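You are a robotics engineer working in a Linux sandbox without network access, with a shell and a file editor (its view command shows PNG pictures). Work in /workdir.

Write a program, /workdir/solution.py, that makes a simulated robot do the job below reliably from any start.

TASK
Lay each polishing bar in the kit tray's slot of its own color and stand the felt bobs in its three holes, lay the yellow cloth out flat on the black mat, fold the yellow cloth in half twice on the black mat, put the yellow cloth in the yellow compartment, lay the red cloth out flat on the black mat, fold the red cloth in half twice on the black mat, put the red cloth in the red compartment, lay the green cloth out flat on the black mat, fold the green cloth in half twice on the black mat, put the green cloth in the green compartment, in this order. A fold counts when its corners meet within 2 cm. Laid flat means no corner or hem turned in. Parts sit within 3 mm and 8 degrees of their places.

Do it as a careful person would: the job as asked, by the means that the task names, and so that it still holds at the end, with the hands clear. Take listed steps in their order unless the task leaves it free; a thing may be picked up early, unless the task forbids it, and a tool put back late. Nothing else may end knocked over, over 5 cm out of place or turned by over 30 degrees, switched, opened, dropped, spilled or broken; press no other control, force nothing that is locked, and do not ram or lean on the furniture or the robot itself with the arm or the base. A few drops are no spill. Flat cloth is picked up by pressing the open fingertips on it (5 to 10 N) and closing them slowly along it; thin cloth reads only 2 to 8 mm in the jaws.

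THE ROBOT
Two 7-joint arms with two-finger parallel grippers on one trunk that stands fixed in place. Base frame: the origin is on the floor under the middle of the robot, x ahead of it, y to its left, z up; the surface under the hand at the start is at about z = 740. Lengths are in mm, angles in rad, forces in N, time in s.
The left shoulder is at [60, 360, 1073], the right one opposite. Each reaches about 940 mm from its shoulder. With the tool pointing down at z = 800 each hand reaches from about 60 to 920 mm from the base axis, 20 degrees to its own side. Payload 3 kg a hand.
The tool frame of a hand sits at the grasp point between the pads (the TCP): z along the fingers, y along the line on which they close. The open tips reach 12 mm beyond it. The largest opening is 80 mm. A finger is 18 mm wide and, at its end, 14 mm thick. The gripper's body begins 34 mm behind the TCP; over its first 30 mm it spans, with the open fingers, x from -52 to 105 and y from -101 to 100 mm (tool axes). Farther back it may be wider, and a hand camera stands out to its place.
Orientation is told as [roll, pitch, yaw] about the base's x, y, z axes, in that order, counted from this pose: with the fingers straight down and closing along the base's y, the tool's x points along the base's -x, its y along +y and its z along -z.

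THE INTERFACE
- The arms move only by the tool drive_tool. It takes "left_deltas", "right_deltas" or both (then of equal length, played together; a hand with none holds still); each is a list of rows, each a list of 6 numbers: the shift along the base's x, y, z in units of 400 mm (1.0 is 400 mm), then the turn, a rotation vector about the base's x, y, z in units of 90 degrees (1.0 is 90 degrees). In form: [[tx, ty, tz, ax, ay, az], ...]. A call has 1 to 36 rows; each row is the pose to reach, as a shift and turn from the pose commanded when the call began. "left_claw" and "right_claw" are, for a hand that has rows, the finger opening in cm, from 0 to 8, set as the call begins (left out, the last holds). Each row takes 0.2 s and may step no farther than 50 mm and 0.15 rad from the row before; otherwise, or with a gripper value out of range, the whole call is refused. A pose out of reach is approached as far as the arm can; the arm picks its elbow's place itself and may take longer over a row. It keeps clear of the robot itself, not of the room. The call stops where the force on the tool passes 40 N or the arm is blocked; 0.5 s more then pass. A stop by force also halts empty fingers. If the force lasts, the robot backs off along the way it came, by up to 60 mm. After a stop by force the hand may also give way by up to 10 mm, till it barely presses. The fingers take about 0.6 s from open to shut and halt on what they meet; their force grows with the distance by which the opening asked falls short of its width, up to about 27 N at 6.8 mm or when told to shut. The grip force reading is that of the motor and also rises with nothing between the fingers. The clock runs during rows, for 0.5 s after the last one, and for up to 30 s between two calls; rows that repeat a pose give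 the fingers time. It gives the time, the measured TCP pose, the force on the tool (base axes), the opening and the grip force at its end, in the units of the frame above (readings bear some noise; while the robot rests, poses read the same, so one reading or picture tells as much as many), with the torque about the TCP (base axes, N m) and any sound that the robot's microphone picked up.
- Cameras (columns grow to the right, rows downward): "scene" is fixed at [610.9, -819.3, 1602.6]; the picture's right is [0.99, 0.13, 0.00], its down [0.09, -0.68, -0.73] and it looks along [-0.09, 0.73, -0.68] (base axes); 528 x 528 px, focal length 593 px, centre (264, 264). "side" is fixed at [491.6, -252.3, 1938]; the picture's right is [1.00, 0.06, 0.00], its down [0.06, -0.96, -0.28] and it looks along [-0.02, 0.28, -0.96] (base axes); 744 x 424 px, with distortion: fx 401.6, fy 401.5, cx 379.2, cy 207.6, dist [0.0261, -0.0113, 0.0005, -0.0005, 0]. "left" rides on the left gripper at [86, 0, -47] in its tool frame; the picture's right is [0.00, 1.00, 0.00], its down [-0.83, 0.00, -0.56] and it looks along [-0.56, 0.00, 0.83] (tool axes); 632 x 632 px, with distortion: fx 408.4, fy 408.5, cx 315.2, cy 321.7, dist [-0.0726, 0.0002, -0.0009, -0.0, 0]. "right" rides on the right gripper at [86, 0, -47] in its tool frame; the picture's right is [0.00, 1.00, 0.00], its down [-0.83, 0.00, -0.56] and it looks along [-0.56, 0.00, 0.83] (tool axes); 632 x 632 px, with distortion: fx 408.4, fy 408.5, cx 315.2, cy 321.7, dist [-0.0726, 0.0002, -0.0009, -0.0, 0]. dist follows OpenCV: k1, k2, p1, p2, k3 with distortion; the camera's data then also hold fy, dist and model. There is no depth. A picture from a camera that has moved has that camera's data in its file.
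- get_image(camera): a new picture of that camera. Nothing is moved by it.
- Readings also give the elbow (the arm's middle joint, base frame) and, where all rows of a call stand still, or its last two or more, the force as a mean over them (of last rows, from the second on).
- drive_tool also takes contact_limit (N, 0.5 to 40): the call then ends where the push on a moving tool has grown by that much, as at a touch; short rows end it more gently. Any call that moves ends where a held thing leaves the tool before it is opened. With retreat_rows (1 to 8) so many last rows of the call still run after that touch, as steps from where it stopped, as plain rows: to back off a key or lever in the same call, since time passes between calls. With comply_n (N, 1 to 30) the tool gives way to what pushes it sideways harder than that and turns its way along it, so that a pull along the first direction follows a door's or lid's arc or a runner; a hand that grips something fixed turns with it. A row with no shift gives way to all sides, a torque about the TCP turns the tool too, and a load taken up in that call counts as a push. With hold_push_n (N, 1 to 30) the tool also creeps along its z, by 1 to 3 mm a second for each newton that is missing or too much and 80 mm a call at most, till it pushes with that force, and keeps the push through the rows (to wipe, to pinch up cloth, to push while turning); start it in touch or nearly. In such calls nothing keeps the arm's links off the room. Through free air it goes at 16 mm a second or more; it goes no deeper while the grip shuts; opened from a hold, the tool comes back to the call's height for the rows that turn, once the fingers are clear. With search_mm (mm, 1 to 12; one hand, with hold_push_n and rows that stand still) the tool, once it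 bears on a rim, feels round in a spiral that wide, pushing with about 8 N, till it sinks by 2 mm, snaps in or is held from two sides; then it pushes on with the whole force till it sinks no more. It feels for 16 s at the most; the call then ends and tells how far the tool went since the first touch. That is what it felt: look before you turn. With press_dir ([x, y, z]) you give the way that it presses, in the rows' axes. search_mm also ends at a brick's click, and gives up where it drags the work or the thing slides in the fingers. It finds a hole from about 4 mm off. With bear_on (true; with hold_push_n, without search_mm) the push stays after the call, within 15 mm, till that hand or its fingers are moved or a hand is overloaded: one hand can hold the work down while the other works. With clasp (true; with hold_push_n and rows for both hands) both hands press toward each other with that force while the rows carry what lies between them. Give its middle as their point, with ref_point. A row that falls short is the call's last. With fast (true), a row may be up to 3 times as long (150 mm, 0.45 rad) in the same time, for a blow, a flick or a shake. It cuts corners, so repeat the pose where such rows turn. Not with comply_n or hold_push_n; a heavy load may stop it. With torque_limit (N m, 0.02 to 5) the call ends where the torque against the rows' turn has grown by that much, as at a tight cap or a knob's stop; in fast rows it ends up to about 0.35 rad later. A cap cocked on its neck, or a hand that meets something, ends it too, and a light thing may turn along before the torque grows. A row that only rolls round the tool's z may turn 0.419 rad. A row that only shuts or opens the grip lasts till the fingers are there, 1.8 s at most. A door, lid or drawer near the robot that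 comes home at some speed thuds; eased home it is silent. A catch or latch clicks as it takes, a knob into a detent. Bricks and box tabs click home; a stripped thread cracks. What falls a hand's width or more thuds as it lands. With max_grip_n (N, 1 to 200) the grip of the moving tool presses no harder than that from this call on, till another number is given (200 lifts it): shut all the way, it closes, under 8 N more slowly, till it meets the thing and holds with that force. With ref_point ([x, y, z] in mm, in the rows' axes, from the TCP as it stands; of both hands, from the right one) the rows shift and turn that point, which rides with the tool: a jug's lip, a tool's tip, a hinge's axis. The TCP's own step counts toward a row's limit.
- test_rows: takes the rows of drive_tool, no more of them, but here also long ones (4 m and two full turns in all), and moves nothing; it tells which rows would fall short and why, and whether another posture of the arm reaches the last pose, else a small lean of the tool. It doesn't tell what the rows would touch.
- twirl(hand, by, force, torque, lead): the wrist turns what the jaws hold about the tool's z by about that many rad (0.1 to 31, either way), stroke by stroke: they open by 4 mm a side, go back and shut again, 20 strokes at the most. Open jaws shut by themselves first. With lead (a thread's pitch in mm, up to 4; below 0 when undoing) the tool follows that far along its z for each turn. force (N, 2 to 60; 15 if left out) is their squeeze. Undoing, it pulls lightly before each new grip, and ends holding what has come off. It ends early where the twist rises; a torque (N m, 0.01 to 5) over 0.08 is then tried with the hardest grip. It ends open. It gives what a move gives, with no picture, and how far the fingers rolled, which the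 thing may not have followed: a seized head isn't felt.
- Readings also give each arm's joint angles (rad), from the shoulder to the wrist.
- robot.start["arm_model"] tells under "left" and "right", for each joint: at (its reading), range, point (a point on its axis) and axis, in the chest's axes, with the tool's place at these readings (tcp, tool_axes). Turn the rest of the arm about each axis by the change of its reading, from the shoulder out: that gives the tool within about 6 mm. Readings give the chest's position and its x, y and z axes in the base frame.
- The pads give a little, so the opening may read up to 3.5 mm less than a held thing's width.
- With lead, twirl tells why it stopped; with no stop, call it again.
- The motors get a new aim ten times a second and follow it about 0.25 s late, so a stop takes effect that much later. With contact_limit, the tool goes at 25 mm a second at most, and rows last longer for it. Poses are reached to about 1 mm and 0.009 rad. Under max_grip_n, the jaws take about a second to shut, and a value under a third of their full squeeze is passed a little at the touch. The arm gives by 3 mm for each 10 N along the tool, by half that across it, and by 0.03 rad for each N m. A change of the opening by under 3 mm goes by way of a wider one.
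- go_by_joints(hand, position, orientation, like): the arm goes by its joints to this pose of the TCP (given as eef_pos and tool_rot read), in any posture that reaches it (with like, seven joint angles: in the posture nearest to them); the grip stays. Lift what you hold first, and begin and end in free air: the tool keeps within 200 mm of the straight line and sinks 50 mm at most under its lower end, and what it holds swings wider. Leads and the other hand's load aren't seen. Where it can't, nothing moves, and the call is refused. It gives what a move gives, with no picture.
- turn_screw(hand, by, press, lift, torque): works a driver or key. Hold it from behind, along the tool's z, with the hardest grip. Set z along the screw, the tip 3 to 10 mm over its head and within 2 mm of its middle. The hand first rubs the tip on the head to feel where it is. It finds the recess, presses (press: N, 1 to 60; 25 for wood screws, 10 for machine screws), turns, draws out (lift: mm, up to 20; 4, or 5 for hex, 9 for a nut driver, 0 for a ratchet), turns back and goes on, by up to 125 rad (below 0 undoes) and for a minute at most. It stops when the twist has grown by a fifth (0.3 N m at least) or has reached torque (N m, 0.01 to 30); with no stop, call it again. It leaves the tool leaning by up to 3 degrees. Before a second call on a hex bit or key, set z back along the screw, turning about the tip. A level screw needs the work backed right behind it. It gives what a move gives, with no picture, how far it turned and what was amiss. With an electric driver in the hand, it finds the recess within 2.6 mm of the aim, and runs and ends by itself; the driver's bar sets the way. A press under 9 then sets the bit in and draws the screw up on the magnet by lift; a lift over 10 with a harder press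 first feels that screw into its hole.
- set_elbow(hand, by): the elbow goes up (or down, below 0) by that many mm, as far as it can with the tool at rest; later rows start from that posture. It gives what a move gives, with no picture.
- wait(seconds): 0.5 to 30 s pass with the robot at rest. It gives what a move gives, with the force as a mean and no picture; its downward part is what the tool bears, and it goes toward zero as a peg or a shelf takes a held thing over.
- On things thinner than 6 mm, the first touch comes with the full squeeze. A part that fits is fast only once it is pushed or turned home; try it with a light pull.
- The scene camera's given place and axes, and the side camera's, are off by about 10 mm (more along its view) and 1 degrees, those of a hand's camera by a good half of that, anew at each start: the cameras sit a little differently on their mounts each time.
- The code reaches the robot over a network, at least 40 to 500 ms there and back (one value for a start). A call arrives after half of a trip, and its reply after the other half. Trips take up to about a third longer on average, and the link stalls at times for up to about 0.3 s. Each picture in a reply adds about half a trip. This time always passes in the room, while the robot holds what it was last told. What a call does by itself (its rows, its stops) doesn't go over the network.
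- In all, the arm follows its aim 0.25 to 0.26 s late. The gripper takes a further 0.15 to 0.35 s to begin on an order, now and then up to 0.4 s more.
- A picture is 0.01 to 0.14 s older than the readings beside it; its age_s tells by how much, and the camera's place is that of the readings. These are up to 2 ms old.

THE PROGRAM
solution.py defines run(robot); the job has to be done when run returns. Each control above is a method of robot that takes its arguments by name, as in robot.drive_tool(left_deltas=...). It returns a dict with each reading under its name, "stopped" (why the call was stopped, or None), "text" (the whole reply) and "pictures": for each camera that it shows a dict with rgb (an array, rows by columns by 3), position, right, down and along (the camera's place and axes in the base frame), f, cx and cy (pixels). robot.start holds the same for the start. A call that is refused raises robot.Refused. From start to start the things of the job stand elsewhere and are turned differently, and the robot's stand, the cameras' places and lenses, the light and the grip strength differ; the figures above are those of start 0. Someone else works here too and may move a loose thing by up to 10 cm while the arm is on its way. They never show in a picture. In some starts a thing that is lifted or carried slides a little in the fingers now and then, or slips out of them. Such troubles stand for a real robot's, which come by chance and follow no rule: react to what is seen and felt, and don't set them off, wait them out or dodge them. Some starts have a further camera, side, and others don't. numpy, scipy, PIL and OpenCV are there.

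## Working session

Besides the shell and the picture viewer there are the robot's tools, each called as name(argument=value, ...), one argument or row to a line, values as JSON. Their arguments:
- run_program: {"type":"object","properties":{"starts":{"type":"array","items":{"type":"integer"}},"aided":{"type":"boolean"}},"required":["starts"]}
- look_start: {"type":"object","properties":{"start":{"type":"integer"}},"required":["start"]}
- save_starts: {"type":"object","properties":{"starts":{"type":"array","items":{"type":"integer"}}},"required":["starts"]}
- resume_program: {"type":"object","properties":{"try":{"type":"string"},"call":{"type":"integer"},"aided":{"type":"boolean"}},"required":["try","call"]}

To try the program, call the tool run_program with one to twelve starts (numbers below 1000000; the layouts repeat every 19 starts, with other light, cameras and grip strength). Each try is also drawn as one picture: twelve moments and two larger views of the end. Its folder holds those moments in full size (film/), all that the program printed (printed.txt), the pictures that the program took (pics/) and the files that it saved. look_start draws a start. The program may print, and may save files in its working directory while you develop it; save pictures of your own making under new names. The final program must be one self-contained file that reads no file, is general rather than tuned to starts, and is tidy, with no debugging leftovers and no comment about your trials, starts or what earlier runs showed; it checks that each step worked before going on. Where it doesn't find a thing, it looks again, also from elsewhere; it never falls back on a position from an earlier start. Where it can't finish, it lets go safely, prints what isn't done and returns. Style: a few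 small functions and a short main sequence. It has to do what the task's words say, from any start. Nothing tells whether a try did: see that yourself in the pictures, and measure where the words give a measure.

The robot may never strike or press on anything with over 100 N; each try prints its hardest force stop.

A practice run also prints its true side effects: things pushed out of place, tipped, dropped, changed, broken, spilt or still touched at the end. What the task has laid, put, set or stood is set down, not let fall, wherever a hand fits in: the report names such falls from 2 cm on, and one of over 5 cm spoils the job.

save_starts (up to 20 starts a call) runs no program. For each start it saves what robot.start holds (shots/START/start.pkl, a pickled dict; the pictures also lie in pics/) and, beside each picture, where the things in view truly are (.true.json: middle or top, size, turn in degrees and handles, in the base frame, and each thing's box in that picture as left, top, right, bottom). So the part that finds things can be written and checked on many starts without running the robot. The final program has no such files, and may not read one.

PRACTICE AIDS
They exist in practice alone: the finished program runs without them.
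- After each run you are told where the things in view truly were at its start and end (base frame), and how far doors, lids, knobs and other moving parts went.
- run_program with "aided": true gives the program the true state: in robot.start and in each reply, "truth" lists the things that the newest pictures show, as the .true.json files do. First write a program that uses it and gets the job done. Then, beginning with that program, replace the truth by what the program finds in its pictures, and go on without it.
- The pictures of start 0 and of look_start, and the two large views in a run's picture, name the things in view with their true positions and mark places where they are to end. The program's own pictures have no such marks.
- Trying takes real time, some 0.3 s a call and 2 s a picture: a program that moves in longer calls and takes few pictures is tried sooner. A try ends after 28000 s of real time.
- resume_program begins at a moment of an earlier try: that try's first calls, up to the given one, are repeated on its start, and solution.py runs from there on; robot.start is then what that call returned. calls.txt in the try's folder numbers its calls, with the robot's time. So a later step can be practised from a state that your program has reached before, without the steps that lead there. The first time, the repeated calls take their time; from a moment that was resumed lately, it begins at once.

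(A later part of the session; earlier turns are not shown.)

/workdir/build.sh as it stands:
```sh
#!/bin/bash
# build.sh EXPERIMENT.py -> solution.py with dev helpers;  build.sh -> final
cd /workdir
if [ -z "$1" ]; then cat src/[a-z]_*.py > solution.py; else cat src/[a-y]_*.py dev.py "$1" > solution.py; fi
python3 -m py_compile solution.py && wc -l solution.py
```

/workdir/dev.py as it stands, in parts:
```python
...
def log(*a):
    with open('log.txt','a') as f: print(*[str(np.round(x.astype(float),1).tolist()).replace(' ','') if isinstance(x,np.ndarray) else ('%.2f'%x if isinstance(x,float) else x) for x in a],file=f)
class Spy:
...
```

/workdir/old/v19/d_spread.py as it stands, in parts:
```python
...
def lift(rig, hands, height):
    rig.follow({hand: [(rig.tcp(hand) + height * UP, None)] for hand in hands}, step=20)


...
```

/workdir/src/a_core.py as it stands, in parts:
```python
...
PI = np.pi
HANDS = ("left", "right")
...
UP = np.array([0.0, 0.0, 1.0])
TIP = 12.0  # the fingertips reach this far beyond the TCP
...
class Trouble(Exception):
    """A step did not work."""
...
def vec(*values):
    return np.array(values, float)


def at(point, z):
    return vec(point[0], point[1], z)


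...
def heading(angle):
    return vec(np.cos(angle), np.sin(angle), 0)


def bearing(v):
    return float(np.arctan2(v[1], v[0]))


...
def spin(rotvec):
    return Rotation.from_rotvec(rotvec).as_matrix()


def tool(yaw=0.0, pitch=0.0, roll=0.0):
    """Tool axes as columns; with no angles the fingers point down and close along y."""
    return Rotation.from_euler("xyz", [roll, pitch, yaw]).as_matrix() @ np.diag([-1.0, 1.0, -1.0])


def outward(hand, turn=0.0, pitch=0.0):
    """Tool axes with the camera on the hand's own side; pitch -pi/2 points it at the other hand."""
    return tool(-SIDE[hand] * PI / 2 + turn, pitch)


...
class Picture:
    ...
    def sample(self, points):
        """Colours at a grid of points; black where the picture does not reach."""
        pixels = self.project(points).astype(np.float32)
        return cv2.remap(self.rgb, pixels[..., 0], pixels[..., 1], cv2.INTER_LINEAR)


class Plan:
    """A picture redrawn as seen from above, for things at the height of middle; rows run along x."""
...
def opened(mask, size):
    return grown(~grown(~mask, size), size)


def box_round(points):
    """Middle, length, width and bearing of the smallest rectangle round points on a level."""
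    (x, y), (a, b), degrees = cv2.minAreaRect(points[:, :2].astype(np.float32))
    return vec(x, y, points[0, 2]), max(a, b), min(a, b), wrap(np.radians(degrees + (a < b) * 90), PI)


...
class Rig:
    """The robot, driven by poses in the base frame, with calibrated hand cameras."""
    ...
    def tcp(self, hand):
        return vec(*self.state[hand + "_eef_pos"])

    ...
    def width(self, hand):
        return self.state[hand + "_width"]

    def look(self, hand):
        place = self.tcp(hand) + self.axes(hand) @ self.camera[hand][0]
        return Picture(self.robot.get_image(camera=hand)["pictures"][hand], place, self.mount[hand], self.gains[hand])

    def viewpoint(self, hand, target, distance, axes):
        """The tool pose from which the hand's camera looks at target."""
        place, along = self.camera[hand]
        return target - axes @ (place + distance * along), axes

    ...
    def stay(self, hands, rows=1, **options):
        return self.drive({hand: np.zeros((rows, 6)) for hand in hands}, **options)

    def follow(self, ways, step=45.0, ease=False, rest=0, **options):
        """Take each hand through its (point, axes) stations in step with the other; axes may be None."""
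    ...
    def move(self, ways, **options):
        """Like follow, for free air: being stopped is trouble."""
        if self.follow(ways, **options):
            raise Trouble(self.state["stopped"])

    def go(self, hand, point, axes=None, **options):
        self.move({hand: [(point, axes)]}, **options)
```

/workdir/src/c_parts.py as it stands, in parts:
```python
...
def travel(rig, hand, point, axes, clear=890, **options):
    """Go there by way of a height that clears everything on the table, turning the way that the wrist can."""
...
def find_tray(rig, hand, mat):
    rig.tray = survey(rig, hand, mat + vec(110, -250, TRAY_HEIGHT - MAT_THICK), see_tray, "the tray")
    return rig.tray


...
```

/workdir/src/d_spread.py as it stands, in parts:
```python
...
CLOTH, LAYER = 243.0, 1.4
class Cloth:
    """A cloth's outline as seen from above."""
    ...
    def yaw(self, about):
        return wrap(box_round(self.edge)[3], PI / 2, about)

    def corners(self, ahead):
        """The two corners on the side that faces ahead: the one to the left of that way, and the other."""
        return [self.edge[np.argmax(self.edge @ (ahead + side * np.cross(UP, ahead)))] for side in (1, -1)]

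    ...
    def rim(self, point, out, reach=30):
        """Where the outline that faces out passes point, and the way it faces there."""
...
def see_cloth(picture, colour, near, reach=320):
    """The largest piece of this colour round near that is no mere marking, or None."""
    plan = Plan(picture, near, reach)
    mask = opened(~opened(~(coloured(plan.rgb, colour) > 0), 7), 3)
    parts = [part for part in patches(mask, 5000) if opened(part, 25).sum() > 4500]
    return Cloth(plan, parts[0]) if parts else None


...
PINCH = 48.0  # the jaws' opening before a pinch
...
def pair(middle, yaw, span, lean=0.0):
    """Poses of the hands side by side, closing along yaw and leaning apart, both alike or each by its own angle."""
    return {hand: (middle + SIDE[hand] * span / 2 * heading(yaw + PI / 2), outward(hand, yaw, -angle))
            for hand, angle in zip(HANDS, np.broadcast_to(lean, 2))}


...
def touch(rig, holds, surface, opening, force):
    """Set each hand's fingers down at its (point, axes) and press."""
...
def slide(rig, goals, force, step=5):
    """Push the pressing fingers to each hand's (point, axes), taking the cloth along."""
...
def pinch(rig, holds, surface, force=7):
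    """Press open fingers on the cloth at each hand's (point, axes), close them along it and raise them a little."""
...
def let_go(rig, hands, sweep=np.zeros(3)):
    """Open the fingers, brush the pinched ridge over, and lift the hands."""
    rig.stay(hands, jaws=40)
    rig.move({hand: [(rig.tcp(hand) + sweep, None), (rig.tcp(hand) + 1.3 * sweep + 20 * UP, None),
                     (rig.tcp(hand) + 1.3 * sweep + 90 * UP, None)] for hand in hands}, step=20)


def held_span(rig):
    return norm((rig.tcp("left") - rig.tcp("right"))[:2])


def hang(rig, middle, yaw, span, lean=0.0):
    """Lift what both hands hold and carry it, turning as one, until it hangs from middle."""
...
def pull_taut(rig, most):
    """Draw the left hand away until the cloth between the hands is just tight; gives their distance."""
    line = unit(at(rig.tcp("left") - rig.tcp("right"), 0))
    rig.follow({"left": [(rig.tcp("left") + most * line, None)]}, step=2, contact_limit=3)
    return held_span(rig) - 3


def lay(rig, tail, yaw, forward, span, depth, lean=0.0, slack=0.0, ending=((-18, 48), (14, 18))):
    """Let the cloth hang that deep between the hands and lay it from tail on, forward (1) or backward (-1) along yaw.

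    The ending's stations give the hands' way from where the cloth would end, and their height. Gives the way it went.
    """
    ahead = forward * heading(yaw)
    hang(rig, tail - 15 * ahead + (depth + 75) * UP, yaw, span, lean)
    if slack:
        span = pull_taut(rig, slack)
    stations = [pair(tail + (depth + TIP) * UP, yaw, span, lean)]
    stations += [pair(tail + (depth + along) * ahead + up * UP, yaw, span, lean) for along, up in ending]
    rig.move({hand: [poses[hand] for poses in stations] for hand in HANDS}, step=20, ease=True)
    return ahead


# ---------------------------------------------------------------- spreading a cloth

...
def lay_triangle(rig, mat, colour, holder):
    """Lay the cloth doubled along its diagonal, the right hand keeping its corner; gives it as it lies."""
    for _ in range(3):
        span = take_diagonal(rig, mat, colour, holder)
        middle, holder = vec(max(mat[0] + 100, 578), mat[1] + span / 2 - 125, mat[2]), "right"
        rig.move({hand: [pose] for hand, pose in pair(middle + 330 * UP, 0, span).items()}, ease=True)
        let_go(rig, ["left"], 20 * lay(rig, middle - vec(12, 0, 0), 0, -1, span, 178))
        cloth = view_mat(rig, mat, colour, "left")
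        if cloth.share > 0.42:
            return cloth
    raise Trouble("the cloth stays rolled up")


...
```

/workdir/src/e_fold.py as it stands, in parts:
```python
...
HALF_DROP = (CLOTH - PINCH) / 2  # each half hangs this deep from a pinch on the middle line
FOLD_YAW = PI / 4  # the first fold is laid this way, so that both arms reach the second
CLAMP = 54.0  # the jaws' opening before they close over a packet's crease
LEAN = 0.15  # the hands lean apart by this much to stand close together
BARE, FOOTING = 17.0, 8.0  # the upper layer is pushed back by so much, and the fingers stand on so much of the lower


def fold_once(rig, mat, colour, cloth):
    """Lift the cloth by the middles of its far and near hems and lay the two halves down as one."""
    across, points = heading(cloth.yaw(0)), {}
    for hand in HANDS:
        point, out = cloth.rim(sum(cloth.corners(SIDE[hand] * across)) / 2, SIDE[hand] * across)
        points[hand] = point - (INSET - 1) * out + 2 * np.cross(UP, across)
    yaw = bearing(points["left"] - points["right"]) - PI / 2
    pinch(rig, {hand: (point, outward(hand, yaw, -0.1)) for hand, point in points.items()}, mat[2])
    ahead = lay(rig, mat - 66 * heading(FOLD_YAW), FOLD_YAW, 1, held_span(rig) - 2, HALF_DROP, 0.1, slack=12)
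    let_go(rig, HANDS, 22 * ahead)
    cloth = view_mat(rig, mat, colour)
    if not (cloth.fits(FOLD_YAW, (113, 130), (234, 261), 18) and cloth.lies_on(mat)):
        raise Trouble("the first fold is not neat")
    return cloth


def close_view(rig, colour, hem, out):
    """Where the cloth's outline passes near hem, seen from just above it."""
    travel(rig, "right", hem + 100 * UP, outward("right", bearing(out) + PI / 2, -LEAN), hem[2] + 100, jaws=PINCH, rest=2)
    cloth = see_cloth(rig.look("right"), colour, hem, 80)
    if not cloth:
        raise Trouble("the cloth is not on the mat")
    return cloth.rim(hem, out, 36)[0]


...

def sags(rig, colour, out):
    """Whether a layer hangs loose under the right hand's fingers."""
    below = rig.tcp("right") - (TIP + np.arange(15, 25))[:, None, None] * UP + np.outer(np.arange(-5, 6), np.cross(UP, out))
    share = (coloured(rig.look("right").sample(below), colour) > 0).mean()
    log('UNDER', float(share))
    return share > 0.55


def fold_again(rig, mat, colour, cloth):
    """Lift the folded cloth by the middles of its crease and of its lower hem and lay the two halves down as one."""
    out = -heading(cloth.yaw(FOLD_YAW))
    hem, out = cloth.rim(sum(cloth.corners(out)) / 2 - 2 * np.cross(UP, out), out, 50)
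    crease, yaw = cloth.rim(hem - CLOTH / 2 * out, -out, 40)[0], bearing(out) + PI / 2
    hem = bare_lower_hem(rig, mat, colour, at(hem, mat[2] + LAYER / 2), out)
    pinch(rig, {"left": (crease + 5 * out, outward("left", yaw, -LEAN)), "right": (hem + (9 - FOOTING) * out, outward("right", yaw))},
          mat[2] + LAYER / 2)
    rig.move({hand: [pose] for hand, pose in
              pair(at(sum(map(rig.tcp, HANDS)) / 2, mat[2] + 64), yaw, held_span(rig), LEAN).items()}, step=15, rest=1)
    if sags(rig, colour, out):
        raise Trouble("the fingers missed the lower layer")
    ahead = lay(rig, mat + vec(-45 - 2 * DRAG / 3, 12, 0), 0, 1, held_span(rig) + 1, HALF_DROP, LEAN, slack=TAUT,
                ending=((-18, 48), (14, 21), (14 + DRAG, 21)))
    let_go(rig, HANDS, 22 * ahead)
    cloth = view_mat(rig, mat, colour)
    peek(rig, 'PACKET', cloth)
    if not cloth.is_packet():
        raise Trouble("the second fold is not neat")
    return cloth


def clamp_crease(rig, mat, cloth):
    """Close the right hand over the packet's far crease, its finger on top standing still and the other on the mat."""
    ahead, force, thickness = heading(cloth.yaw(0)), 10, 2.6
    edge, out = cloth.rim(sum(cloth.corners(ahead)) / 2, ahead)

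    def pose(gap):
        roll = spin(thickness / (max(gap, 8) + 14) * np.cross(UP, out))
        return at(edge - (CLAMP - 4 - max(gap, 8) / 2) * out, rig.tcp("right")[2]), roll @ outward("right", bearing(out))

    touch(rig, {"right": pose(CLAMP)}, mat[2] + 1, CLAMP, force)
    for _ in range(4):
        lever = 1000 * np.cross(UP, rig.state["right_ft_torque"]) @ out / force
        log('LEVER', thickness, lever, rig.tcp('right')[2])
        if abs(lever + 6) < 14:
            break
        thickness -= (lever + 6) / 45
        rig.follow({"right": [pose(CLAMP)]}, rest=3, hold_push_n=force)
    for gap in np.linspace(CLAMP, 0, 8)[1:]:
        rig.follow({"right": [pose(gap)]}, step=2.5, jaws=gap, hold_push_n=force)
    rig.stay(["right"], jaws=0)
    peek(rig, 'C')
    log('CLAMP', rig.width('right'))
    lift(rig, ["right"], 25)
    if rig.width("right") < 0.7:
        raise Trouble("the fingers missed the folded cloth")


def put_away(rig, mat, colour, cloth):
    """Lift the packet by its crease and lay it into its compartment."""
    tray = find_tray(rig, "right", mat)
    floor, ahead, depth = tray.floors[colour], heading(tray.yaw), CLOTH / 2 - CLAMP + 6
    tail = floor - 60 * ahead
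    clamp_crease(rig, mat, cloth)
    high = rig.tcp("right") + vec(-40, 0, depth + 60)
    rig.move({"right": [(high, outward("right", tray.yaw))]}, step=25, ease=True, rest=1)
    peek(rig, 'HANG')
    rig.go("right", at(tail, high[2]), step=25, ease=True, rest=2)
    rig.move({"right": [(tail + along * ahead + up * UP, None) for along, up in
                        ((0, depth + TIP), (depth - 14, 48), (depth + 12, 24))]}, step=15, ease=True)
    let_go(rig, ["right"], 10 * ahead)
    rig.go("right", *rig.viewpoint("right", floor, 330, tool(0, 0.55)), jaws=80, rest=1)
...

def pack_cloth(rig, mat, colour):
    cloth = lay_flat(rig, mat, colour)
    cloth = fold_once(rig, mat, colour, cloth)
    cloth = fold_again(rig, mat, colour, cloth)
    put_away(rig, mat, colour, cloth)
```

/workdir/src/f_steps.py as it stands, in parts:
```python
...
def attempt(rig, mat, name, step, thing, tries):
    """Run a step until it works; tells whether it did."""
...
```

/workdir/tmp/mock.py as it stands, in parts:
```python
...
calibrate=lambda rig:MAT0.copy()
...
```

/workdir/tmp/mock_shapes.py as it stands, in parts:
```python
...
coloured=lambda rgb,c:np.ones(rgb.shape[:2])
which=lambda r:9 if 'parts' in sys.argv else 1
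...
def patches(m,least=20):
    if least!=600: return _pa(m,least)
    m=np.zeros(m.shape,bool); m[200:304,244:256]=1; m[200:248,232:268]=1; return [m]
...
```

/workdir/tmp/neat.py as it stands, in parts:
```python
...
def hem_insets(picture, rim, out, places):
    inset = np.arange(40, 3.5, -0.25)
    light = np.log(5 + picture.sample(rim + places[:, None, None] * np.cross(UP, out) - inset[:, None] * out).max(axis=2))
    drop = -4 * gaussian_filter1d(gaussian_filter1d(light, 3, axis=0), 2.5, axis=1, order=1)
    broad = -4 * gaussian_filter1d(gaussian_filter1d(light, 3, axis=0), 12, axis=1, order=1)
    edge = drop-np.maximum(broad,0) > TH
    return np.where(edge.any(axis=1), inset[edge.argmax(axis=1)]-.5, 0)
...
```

View /workdir/tmp/m.png

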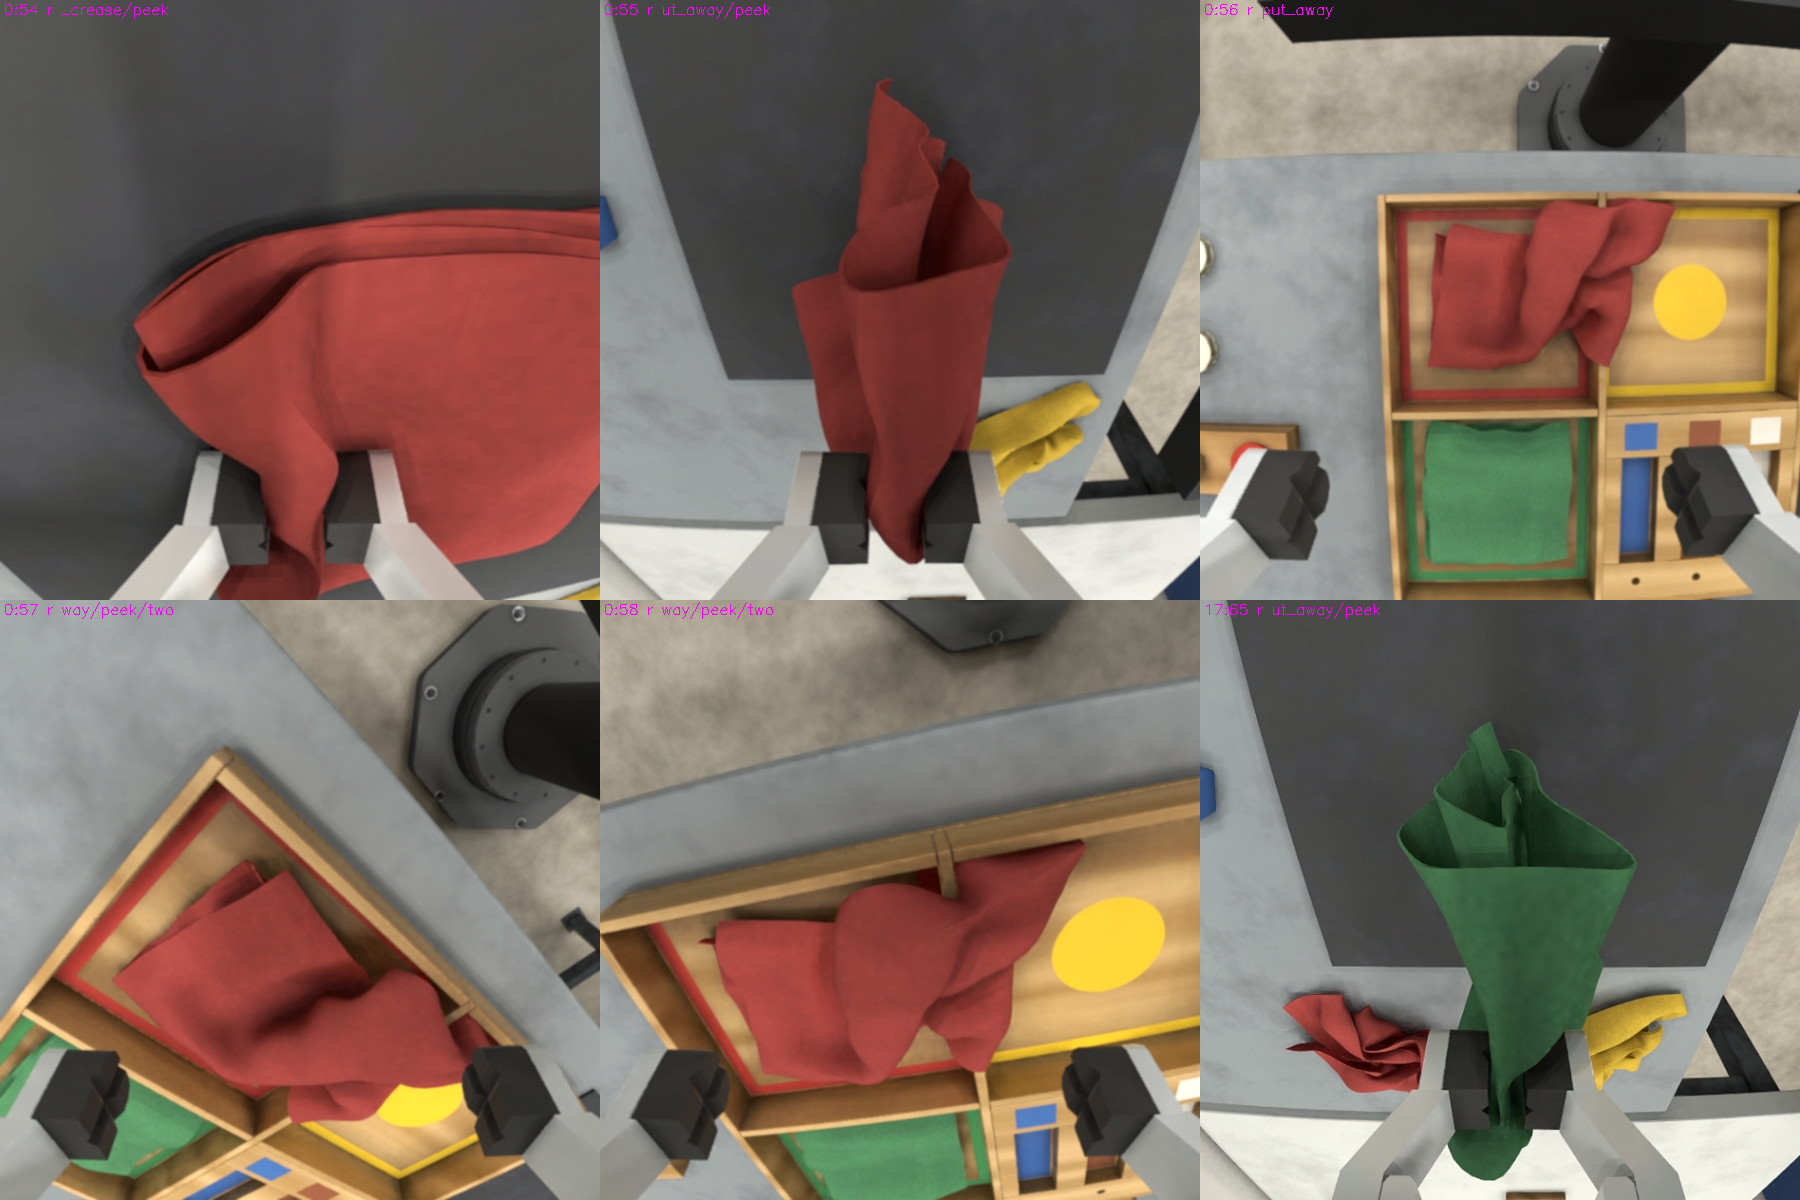

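```bash
cd /workdir && python3 - <<'E'
import re
s=open('src/d_spread.py').read()
a=s.index('def lay(rig'); b=s.index('# ---------------------------------------------------------------- spreading')
s=s[:a]+'''def lay(rig, tail, yaw, forward, span, depth, lean=0.0, slack=0.0, lead=0.0, ending=((-18, 48), (14, 20))):
    """Let the cloth hang that deep between the hands and lay it from tail on, forward (1) or backward (-1) along yaw.

    Over the lead its lower end brushes the mat, so that all layers trail. The ending's stations give the hands' way
    from where the cloth would end, and their height. Gives the way it went.
    """
    ahead = forward * heading(yaw)
    hang(rig, tail - (15 + lead) * ahead + (depth + 75) * UP, yaw, span, lean)
    if slack:
        span = pull_taut(rig, slack)
    way = [(-lead, depth + TIP + lead / 6), (lead, depth + TIP - lead / 3)] + [(depth + on, up) for on, up in ending]
    stations = [pair(tail + along * ahead + up * UP, yaw, span, lean) for along, up in way]
    rig.move({hand: [poses[hand] for poses in stations] for hand in HANDS}, step=20, ease=True)
    return ahead


'''+s[b:]
s=s.replace("lay(rig, middle - vec(12, 0, 0), 0, -1, span, 178))","lay(rig, middle - vec(12, 0, 0), 0, -1, span, 178))")
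s=s.replace("ending=((-18, 48), (14, 20))):","ending=((-18, 48), (14, 18))):")
open('src/d_spread.py','w').write(s)

s=open('src/e_fold.py').read()
s=s.replace('''CLAMP = 54.0  # the jaws' opening before they close over a packet's crease
''','''CLAMP = 46.0  # the jaws' opening before they close over a packet's crease
''').replace('''BARE, FOOTING = 17.0, 8.0  # the upper layer is pushed back by so much, and the fingers stand on so much of the lower
''','''BARE = 13.0  # so much of the lower layer has to show before the fingers can pinch it
''')
s=s.replace("HALF_DROP, 0.1, slack=12)","HALF_DROP, 0.1, slack=12, lead=24)")
a=s.index('def close_view'); b=s.index('def sags')
s=s[:a]+'''def hem_insets(picture, rim, out, reach):
    """How far inside the outline the top layer's hem runs, at places on both sides of rim; 0 where none shows."""
    places, insets = np.arange(-reach, reach, 0.5), np.arange(40, 3.5, -0.25)
    light = picture.sample(rim + places[:, None, None] * np.cross(UP, out) - np.outer(insets, out)).max(axis=2)
    light = gaussian_filter1d(np.log(light + 5), 3, axis=0)
    sharp, broad = (-4 * gaussian_filter1d(light, blur, axis=1, order=1) for blur in (2.5, 12))
    edges = sharp - np.maximum(broad, 0) > 0.035
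    return np.where(edges.any(axis=1), insets[edges.argmax(axis=1)] - 0.7, 0)


def view_hem(rig, colour, hem, out):
    """Where the cloth's outline passes near hem, and how much of the lower layer shows there."""
    travel(rig, "right", hem + 100 * UP, outward("right", bearing(out) + PI / 2, -LEAN), hem[2] + 100, jaws=PINCH, rest=2)
    picture = rig.look("right")
    cloth = see_cloth(picture, colour, hem, 80)
    if not cloth:
        raise Trouble("the cloth is not on the mat")
    hem, out = cloth.rim(hem, out, 36)
    return hem, np.percentile(hem_insets(picture, hem, out, 38), 25)


def bare_lower_hem(rig, mat, colour, hem, out):
    """Push the upper layer back from the middle of the open side; gives where to pinch the lower one alone."""
    axes = outward("right", bearing(out) + PI / 2)
    for _ in range(5):
        hem, bare = view_hem(rig, colour, hem, out)
        log('BARED', 0, 0, float(bare))
        if bare > BARE:
            return hem + np.clip(17 - bare, 1, 3.5) * out
        touch(rig, {"right": (hem - (22 + bare) * out, axes)}, mat[2] + LAYER, PINCH + 12, 4)
        slide(rig, {"right": (hem - (22 + BARE + 5) * out, axes)}, 4, 3)
        lift(rig, ["right"], 20)
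    raise Trouble("the upper layer does not give way")


'''+s[b:]
s=s.replace("return share > 0.55","return share > 0.66")
s=s.replace('''    pinch(rig, {"left": (crease + 5 * out, outward("left", yaw, -LEAN)), "right": (hem + (9 - FOOTING) * out, outward("right", yaw))},
          mat[2] + LAYER / 2)
''','''    holds = {"left": (crease + 5 * out, outward("left", yaw, -LEAN)), "right": (hem, outward("right", yaw))}
    pinch(rig, holds, mat[2] + LAYER / 2)
''')
s=s.replace('''    ahead = lay(rig, mat + vec(-45 - 2 * DRAG / 3, 12, 0), 0, 1, held_span(rig) + 1, HALF_DROP, LEAN, slack=TAUT,
                ending=((-18, 48), (14, 21), (14 + DRAG, 21)))
''','''    ahead = lay(rig, mat + vec(-45, 12, 0), 0, 1, held_span(rig) + 1, HALF_DROP, LEAN, slack=8, lead=30,
                ending=((-18, 48), (14, 21)))
''')
a=s.index('def clamp_crease'); b=s.index('def pack_cloth')
s=s[:a]+'''def clamp_crease(rig, mat, cloth):
    """Close the right hand over the packet's far crease: one finger stands still on top, the other skims the mat."""
    ahead, force = heading(cloth.yaw(0)), 4
    edge, out = cloth.rim(sum(cloth.corners(ahead)) / 2, ahead)

    def pose(gap):
        roll = spin(SKIM / (gap + 14) * np.cross(UP, out))
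        return at(edge - (CLAMP - 4 - gap / 2) * out, rig.tcp("right")[2]), roll @ outward("right", bearing(out))

    touch(rig, {"right": pose(CLAMP)}, mat[2] + 1.5, CLAMP, force)
    log('LEVER', SKIM, 1000 * np.cross(UP, rig.state["right_ft_torque"]) @ out / force, rig.tcp('right')[2])
    for gap in np.linspace(CLAMP, 0, 8)[1:]:
        rig.follow({"right": [pose(max(gap, 4))]}, step=2.5, jaws=gap, hold_push_n=force)
    for _ in range(3):
        rig.stay(["right"], jaws=0)
        lift(rig, ["right"], 2.5)
        log('CLAMP', rig.width('right'))
        if rig.width("right") < 7.5:
            break
        rig.stay(["right"], jaws=20)
    rig.stay(["right"], jaws=0)
    peek(rig, 'C')
    lift(rig, ["right"], 25)
    if rig.width("right") < 0.7:
        raise Trouble("the fingers missed the folded cloth")


def put_away(rig, mat, colour, cloth):
    """Lift the packet by its crease and lay it into its compartment, its hems trailing over the near wall."""
    tray = find_tray(rig, "right", mat)
    floor, ahead, depth = tray.floors[colour], heading(tray.yaw), CLOTH / 2 - CLAMP + 6
    clamp_crease(rig, mat, cloth)
    way = [(floor + along * ahead + up * UP, spin(tilt * np.cross(UP, ahead)) @ outward("right", tray.yaw))
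           for along, up, tilt in ((-102, depth + 95, 0.25), (-102, depth + 40, 0.25), (-72, depth + 22, 0.25),
                                   (depth - 98, 62, 0.2), (depth - 58, 24, 0))]
    rig.go("right", at(rig.tcp("right") - 40 * ahead, way[0][0][2]), outward("right", tray.yaw), step=25, ease=True, rest=1)
    peek(rig, 'HANG')
    rig.go("right", *way[0], step=25, ease=True, rest=2)
    rig.move({"right": way[1:]}, step=15, ease=True)
    let_go(rig, ["right"], 10 * ahead)
    rig.go("right", *rig.viewpoint("right", floor, 330, tool(0, 0.55)), jaws=80, rest=1)
    plan = Plan(rig.look("right"), floor + 6 * UP, 100)
    parts = patches(opened(coloured(plan.rgb, colour) > 0, 17), 8000)
    peek(rig, 'STOWED', parts and Cloth(plan, parts[0]))
    if not parts:
        raise Trouble("the cloth does not lie in its compartment")


'''+s[b:]
open('src/e_fold.py','w').write(s)
E
cat > exp/e16.py <<'E'
class Stop(BaseException): pass
CAP=790; SKIM=1.2
_dt=Spy.drive_tool
def _dt2(s,**kw):
    if s.last['t']>CAP: raise Stop()
    return _dt(s,**kw)
Spy.drive_tool=_dt2
def two(rig,mid):
    for d,t in ((vec(-40,-40,0),-PI/4),(vec(-45,30,0),-PI/2-.2)):
        rig.go('right',*rig.viewpoint('right',mid+d,200,outward('right',t,0.1)),jaws=80,rest=1); rig.look('right')
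def peek(rig,tag,x=None):
    if tag in('C',): rig.look('right')
    elif tag=='HANG': log('HANGW',rig.width('right')); rig.look('right')
    elif tag=='STOWED':
        if x: log('STOWED %.3f'%x.share,*box_round(x.edge)); two(rig,x.middle)
    elif tag=='PACKET': two(rig,x.middle)
def run(robot):
    global SKIM,CLAMP
    robot=Spy(robot); rig=Rig(robot); w=which(robot); log('layout',w)
    try:
        mat=calibrate(rig); log('mat',mat); n=w
        find_tray(rig,'right',mat)
        order=[('red','green','green','red'),('yellow','yellow','red','green'),('red','red','green','green'),('green','green','red','red')][w%4]
        if w==15: order=('red','red','green','green')
        for c in order:
            for k in range(4):
                if rig.state['t']>CAP-215: raise Stop()
                SKIM,CLAMP=((1.2,44),(2.0,52),(2.0,44),(1.2,52))[(n+w//4)%4]; n+=1
                log('VARIANT',c,SKIM,CLAMP)
                ok=attempt(rig,mat,c,pack_cloth,c,1)
                if ok: break
            log('DONE',c,ok)
            if not ok: break
    except Stop: log('CAP')
    except Exception: log(traceback.format_exc())
E
./build.sh exp/e16.py && cat tmp/mock.py | head -70; cat tmp/mock_shapes.py
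```

```text
1364 solution.py
import pickle,sys,os
src=open('/workdir/solution.py').read(); os.makedirs('/tmp/mock',exist_ok=True); os.chdir('/tmp/mock'); open('log.txt','w')
exec(compile(src,'solution.py','exec'))
import glob
class Mock:
    class Refused(Exception): pass
    def __init__(s):
        s.start=pickle.load(open(sorted(glob.glob('/workdir/shots/0/start.pkl'))[0],'rb')); s.st={k:v for k,v in s.start.items() if k!='pictures'}; s.st['text']=''; s.st['stopped']=None; s.w=2.0
    def drive_tool(s,**kw):
        st=dict(s.st)
        for h in HANDS:
            if h+'_deltas' in kw:
                R=np.array(kw[h+'_deltas'])*np.repeat([400,PI/2],3); assert 1<=len(R)<=36; P=np.vstack([np.zeros(6),R])
                assert np.linalg.norm(np.diff(P[:,:3],axis=0),axis=1).max()<=50, 'long'
                r=Rotation.from_rotvec(P[:,3:]); assert (r[1:]*r[:-1].inv()).magnitude().max()<=.15,'turn'
                st[h+'_eef_pos']=(vec(*st[h+'_eef_pos'])+R[-1,:3]).tolist()
                ax=spin(R[-1,3:])@tool(*st[h+'_tool_rot'][::-1]); st[h+'_tool_rot']=Rotation.from_matrix(ax@np.diag([-1.,1,-1])).as_euler('xyz').tolist()
                if h+'_claw' in kw: assert 0<=kw[h+'_claw']<=8; st[h+'_width']=max(round(kw[h+'_claw']*10,1),s.w); n=len(R)
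                n=len(R); h0=h
        st['stopped']='touch' if 'contact_limit' in kw else None
        if kw.get('contact_limit')==2.5 and s.w>10: st[h0+'_eef_pos'][2]+=12
        st['t']+=n*.2+.8; st['text']=' '.join('%s%s'%(h[0],np.round(st[h+'_tool_rot'],2).tolist()) for h in HANDS if h+'_deltas' in kw).replace(', ',','); s.st=st; return st
    def go_by_joints(s,hand,position,orientation,like): s.st=dict(s.st); s.st[hand+'_joint angles']=like; return s.st
    def test_rows(s,**k): return {'text':'fine'}
    def __getattr__(s,k): return lambda **kw:1/0
    def wait(s,seconds): return s.st
    def get_image(s,camera): return {'pictures':s.start['pictures']}
def rect(mid,yaw,L,W,near,reach,cell):
    class P: pass
    pl=Plan.__new__(Plan); pl.corner=near-vec(reach,reach,0); pl.cell=cell; st=np.arange(0,2*reach,cell)
    pl.points=pl.corner+np.stack(np.meshgrid(st,st,[0.],indexing='ij'),-1)[:,:,0]; q=(pl.points-mid)@spin(UP*yaw)
    pl.rgb=np.zeros(pl.points.shape,np.float32)+100; pl.seen=np.ones(q.shape[:2],bool)
    return Cloth(pl,(np.abs(q[...,0])<L/2)&(np.abs(q[...,1])<W/2))
MAT0=vec(480,130,742.4); SH=[(0.,243,243)]
calibrate=lambda rig:MAT0.copy()
def see_cloth(p,c,near,reach=320): return rect(MAT0,*SH[0],near,reach,1.)
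def see_tray(p,near): return Tray(p,{c:vec(530,-122+52*i,774) for c,i in zip(BAR_COLOURS,(-1,0,1))})
NL=[0]
def locate(rig,kinds,colour,near,wanted,what):
    NL[0]+=1; kind=kinds[NL[0]%len(kinds)]; survey(rig,kind.hand,near,lambda p,t:1,''); rig.robot._r.w=kind.width-1.5; wanted(kind,near); return [(kind,near+vec(10,10,kind.levels[0]),.1)]
Tray.filled=lambda s,k,seat:'seat_part' in [f.name for f in traceback.extract_stack()]
def lowest_tip(rig,h,c): return rig.tcp(h)-vec(0,0,310)
def wrapf(name,shape):
    f=globals()[name]
    def g(*a,**k):
        r=f(*a,**k); SH[0]=shape; return r
    globals()[name]=g
exec(open('/workdir/tmp/mock_shapes.py').read())
run(Mock())
def shape_in(name,shape,w=2.):
    f=globals()[name]
    def g(rig,*a,**k):
        rig.robot._r.w=w; L=globals()['let_go']
        def lg(*a,**k): L(*a,**k); SH[0]=shape()
        globals()['let_go']=lg
        try: return f(rig,*a,**k)
        finally: globals()['let_go']=L
    g.__name__=name; globals()[name]=g
shape_in('lay_flat',lambda:(0.1,243,243)); shape_in('fold_once',lambda:(FOLD_YAW,126,243)); shape_in('fold_again',lambda:(0,123,126)); shape_in('put_away',lambda:(0,123,126),6.)
coloured=lambda rgb,c:np.ones(rgb.shape[:2])
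which=lambda r:9 if 'parts' in sys.argv else 1
CAP=1e9
_pa=patches
def patches(m,least=20):
    if least!=600: return _pa(m,least)
    m=np.zeros(m.shape,bool); m[200:304,244:256]=1; m[200:248,232:268]=1; return [m]
_sags=sags
sags=lambda *a:_sags(*a) and False
NV=[0]
def lies_on(s,m): NV[0]+=1; return NV[0]>1
Cloth.lies_on=lies_on
```

```bash
cd /workdir && cat >> tmp/mock_shapes.py <<'E'
_hi=hem_insets; NH=[0]
def hem_insets(*a):
    NH[0]+=1; return _hi(*a)*0+(0,10,15)[(NH[0]-1)%3]
E
./py tmp/mock.py && grep -n -m1 -A75 'fold_once/pinch/lift' /tmp/mock/log.txt | cut -c1-170 | sed 's/F\[[^]]*\]//g' | grep -v 'touch\|pic' ; grep -m1 -A30 'clamp_crease' /tmp/mock/log.txt | cut -c1-150 | sed 's/F\[[^]]*\]//g'; grep -c Traceback /tmp/mock/log.txt
```

```text
yellow: done
yellow: done
red: done
green: done
132:t212 fold_once/pinch/lift n1 l[587.3,142.7,765.7]  w2.0 g0 r[372.3,121.2,765.7]  w2.0 g0  l[-0.0,-0.1,-3.04] r[0.0,-0.1,0.1]
133-PINCH 48.00 [('l', 2.0, 2.0), ('r', 2.0, 2.0)]
134-t218 fold_once/lay/hang n25 l[330.1,131.4,914.9]  w2.0 g0 r[481.4,-19.9,914.9]  w2.0 g0  l[0.0,-0.1,-0.79] r[0.0,-0.1,2.36]
136-t224 fold_once/lay n16 l[433.3,241.0,760.4]  w2.0 g0 r[591.0,83.3,760.4]  w2.0 g0  l[0.0,-0.1,-0.79] r[0.0,-0.1,2.36]
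137-t225 fold_once/let_go n1 l[433.3,241.0,760.4]  w40.0 g0 r[591.0,83.3,760.4]  w40.0 g0  l[0.0,-0.1,-0.79] r[0.0,-0.1,2.36]
138-t227 fold_once/let_go n6 l[453.6,261.2,850.4]  w40.0 g0 r[611.2,103.6,850.4]  w40.0 g0  l[0.0,-0.1,-0.79] r[0.0,-0.1,2.36]
139-t229 fold_once/view_mat/park n7 l[430.0,430.0,1060.0]  w40.0 g0  l[0.0,0.0,-1.57]
140-t232 fold_once/view_mat/travel n9 r[478.9,81.8,1054.7]  w80.0 g0  r[0.0,0.3,1.57]
142-CLOTH 0.520 [480.0,130.0,744.4] 241.83 125.87 -0.79
143-   QUAD [125.9,241.8,125.9,241.8] diag 272.62 272.62 stray 0.73
144-t234 fold_again/bare_lower_hem/view_hem/travel n9 r[434.1,86.9,843.1]  w48.0 g0  r[0.0,-0.15,0.79]
146-BARED 0 0 0.00
152-t243 fold_again/bare_lower_hem/slide n6 r[462.4,115.2,756.3]  w60.0 g0 T[1,-1]  r[0.0,0.0,0.79]
153-t244 fold_again/bare_lower_hem/lift n1 r[462.4,115.2,776.3]  w60.0 g0  r[0.0,0.0,0.79]
154-t246 fold_again/bare_lower_hem/view_hem/travel n5 r[434.1,86.9,843.1]  w48.0 g0  r[0.0,-0.15,0.79]
156-BARED 0 0 10.00
162-t254 fold_again/bare_lower_hem/slide n3 r[462.4,115.2,756.3]  w60.0 g0 T[1,-1]  r[0.0,0.0,0.79]
163-t255 fold_again/bare_lower_hem/lift n1 r[462.4,115.2,776.3]  w60.0 g0  r[0.0,0.0,0.79]
164-t257 fold_again/bare_lower_hem/view_hem/travel n5 r[434.1,86.9,843.1]  w48.0 g0  r[0.0,-0.15,0.79]
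166-BARED 0 0 15.00
173-t267 fold_again/pinch n1 l[519.6,172.4,756.8]  w2.0 g0 T[-1,-1] r[432.7,85.5,755.6]  w2.0 g0 T[1,-1]  l[-0.0,-0.15,-2.36] r[0.0,0.0,0.79]
174-t268 fold_again/pinch/lift n1 l[519.6,172.4,766.8]  w2.0 g0 r[432.7,85.5,765.6]  w2.0 g0  l[-0.0,-0.15,-2.36] r[0.0,0.0,0.79]
175-PINCH 48.00 [('l', 2.0, 2.0), ('r', 2.0, 2.0)]
176-t270 fold_again n4 l[519.6,172.4,806.4]  w2.0 g0 r[432.7,85.5,806.4]  w2.0 g0  l[0.0,-0.15,-2.36] r[0.0,-0.15,0.79]
178-UNDER 1.00
179-t273 fold_again/lay/hang n13 l[390.0,203.9,914.9]  w2.0 g0 r[390.0,80.1,914.9]  w2.0 g0  l[0.0,-0.15,-1.57] r[0.0,-0.15,1.57]
181-t279 fold_again/lay n16 l[546.5,206.4,763.4]  w2.0 g0 r[546.5,77.6,763.4]  w2.0 g0  l[0.0,-0.15,-1.57] r[0.0,-0.15,1.57]
182-t280 fold_again/let_go n1 l[546.5,206.4,763.4]  w40.0 g0 r[546.5,77.6,763.4]  w40.0 g0  l[0.0,-0.15,-1.57] r[0.0,-0.15,1.57]
183-t282 fold_again/let_go n6 l[575.1,206.4,853.4]  w40.0 g0 r[575.1,77.6,853.4]  w40.0 g0  l[0.0,-0.15,-1.57] r[0.0,-0.15,1.57]
184-t284 fold_again/view_mat/park n8 l[430.0,430.0,1060.0]  w40.0 g0  l[0.0,0.0,-1.57]
185-t286 fold_again/view_mat/travel n7 r[478.9,81.8,1054.7]  w80.0 g0  r[-0.0,0.3,1.57]
187-CLOTH 0.260 [480.0,130.0,744.4] 124.00 122.00 -1.57
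188-t289 fold_again/peek/two n7 r[429.4,80.5,864.9]  w80.0 g0  r[-0.0,0.1,0.79]
190-t291 fold_again/peek/two n9 r[421.2,163.5,864.9]  w80.0 g0  r[-0.0,0.1,-0.2]
192-   PACKET 0.260 124.00 122.00
193-t294 put_away/find_tray/survey/travel n10 r[555.7,-119.0,1067.6]  w80.0 g0  r[-0.0,0.33,0.0]
200-LEVER 2.00 2.50 757.61
201-t304 put_away/clamp_crease n2 r[515.3,130.0,757.6]  w44.6 g0 T[1,0]  r[0.03,0.0,1.57]
202-t305 put_away/clamp_crease n2 r[511.6,130.0,757.6]  w37.1 g0 T[1,0]  r[0.04,0.0,1.57]
203-t306 put_away/clamp_crease n2 r[507.9,130.0,757.6]  w29.7 g0 T[1,0]  r[0.05,0.0,1.57]
204-t308 put_away/clamp_crease n2 r[504.1,130.0,757.6]  w22.3 g0 T[1,0]  r[0.06,0.0,1.57]
205-t309 put_away/clamp_crease n2 r[500.4,130.0,757.6]  w14.9 g0 T[1,0]  r[0.07,0.0,1.57]
206-t310 put_away/clamp_crease n2 r[496.7,130.0,757.6]  w7.4 g0 T[1,0]  r[0.09,0.0,1.57]
207-t311 put_away/clamp_crease n1 r[495.0,130.0,757.6]  w6.0 g0 T[1,0]  r[0.11,0.0,1.57]
t297 put_away/clamp_crease/touch/travel n12 r[519.0,130.0,828.1]  w52.0 g0  r[0.03,0.0,1.57]
t299 put_away/clamp_crease/touch n3 r[519.0,130.0,768.1]  w52.0 g0  r[0.03,0.0,1.57]
t300 put_away/clamp_crease/touch n3 r[519.0,130.0,761.1]  w52.0 g0  r[0.03,0.0,1.57]
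t301 put_away/clamp_crease/touch n3 r[519.0,130.0,757.6]  w52.0 g0  r[0.03,0.0,1.57]
t303 put_away/clamp_crease/touch/press n3 r[519.0,130.0,757.6]  w52.0 g0 T[1,0]  r[0.03,0.0,1.57]
LEVER 2.00 2.50 757.61
t304 put_away/clamp_crease n2 r[515.3,130.0,757.6]  w44.6 g0 T[1,0]  r[0.03,0.0,1.57]
t305 put_away/clamp_crease n2 r[511.6,130.0,757.6]  w37.1 g0 T[1,0]  r[0.04,0.0,1.57]
t306 put_away/clamp_crease n2 r[507.9,130.0,757.6]  w29.7 g0 T[1,0]  r[0.05,0.0,1.57]
t308 put_away/clamp_crease n2 r[504.1,130.0,757.6]  w22.3 g0 T[1,0]  r[0.06,0.0,1.57]
t309 put_away/clamp_crease n2 r[500.4,130.0,757.6]  w14.9 g0 T[1,0]  r[0.07,0.0,1.57]
t310 put_away/clamp_crease n2 r[496.7,130.0,757.6]  w7.4 g0 T[1,0]  r[0.09,0.0,1.57]
t311 put_away/clamp_crease n1 r[495.0,130.0,757.6]  w6.0 g0 T[1,0]  r[0.11,0.0,1.57]
t312 put_away/clamp_crease n1 r[495.0,130.0,757.6]  w6.0 g0  r[0.11,0.0,1.57]
t313 put_away/clamp_crease/lift n1 r[495.0,130.0,760.1]  w6.0 g0  r[0.11,0.0,1.57]
CLAMP 6.00
t314 put_away/clamp_crease n1 r[495.0,130.0,760.1]  w6.0 g0  r[0.11,0.0,1.57]
  pic 18 right put_away/clamp_crease/peek
t315 put_away/clamp_crease/lift n2 r[495.0,130.0,785.1]  w6.0 g0  r[0.11,0.0,1.57]
t318 put_away n11 r[455.0,130.0,916.5]  w6.0 g0  r[0.0,0.0,1.57]
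HANGW 6.00
  pic 19 right put_away/peek
t323 put_away n18 r[325.0,-122.0,916.5]  w6.0 g0  r[0.25,0.0,1.57]
t327 put_away n18 r[444.5,-122.0,770.0]  w6.0 g0  r[0.0,0.0,1.57]
t328 put_away/let_go n1 r[444.5,-122.0,770.0]  w40.0 g0  r[0.0,0.0,1.57]
t330 put_away/let_go n6 r[457.5,-122.0,860.0]  w40.0 g0  r[0.0,0.0,1.57]
t333 put_away n13 r[460.7,-121.0,990.6]  w80.0 g0  r[0.0,0.55,0.0]
  pic 20 right put_away
STOWED 0.677 [426.5,-122.5,752.0] 199.00 199.00 0.00
t336 put_away/peek/two n8 r[375.9,-172.0,872.5]  w80.0 g0  r[-0.0,0.1,0.79]
  pic 21 right put_away/peek/two
0solution.py:1335: UserWarning: Gimbal lock detected. Setting third angle to zero since it is not possible to uniquely determine all angles.
```

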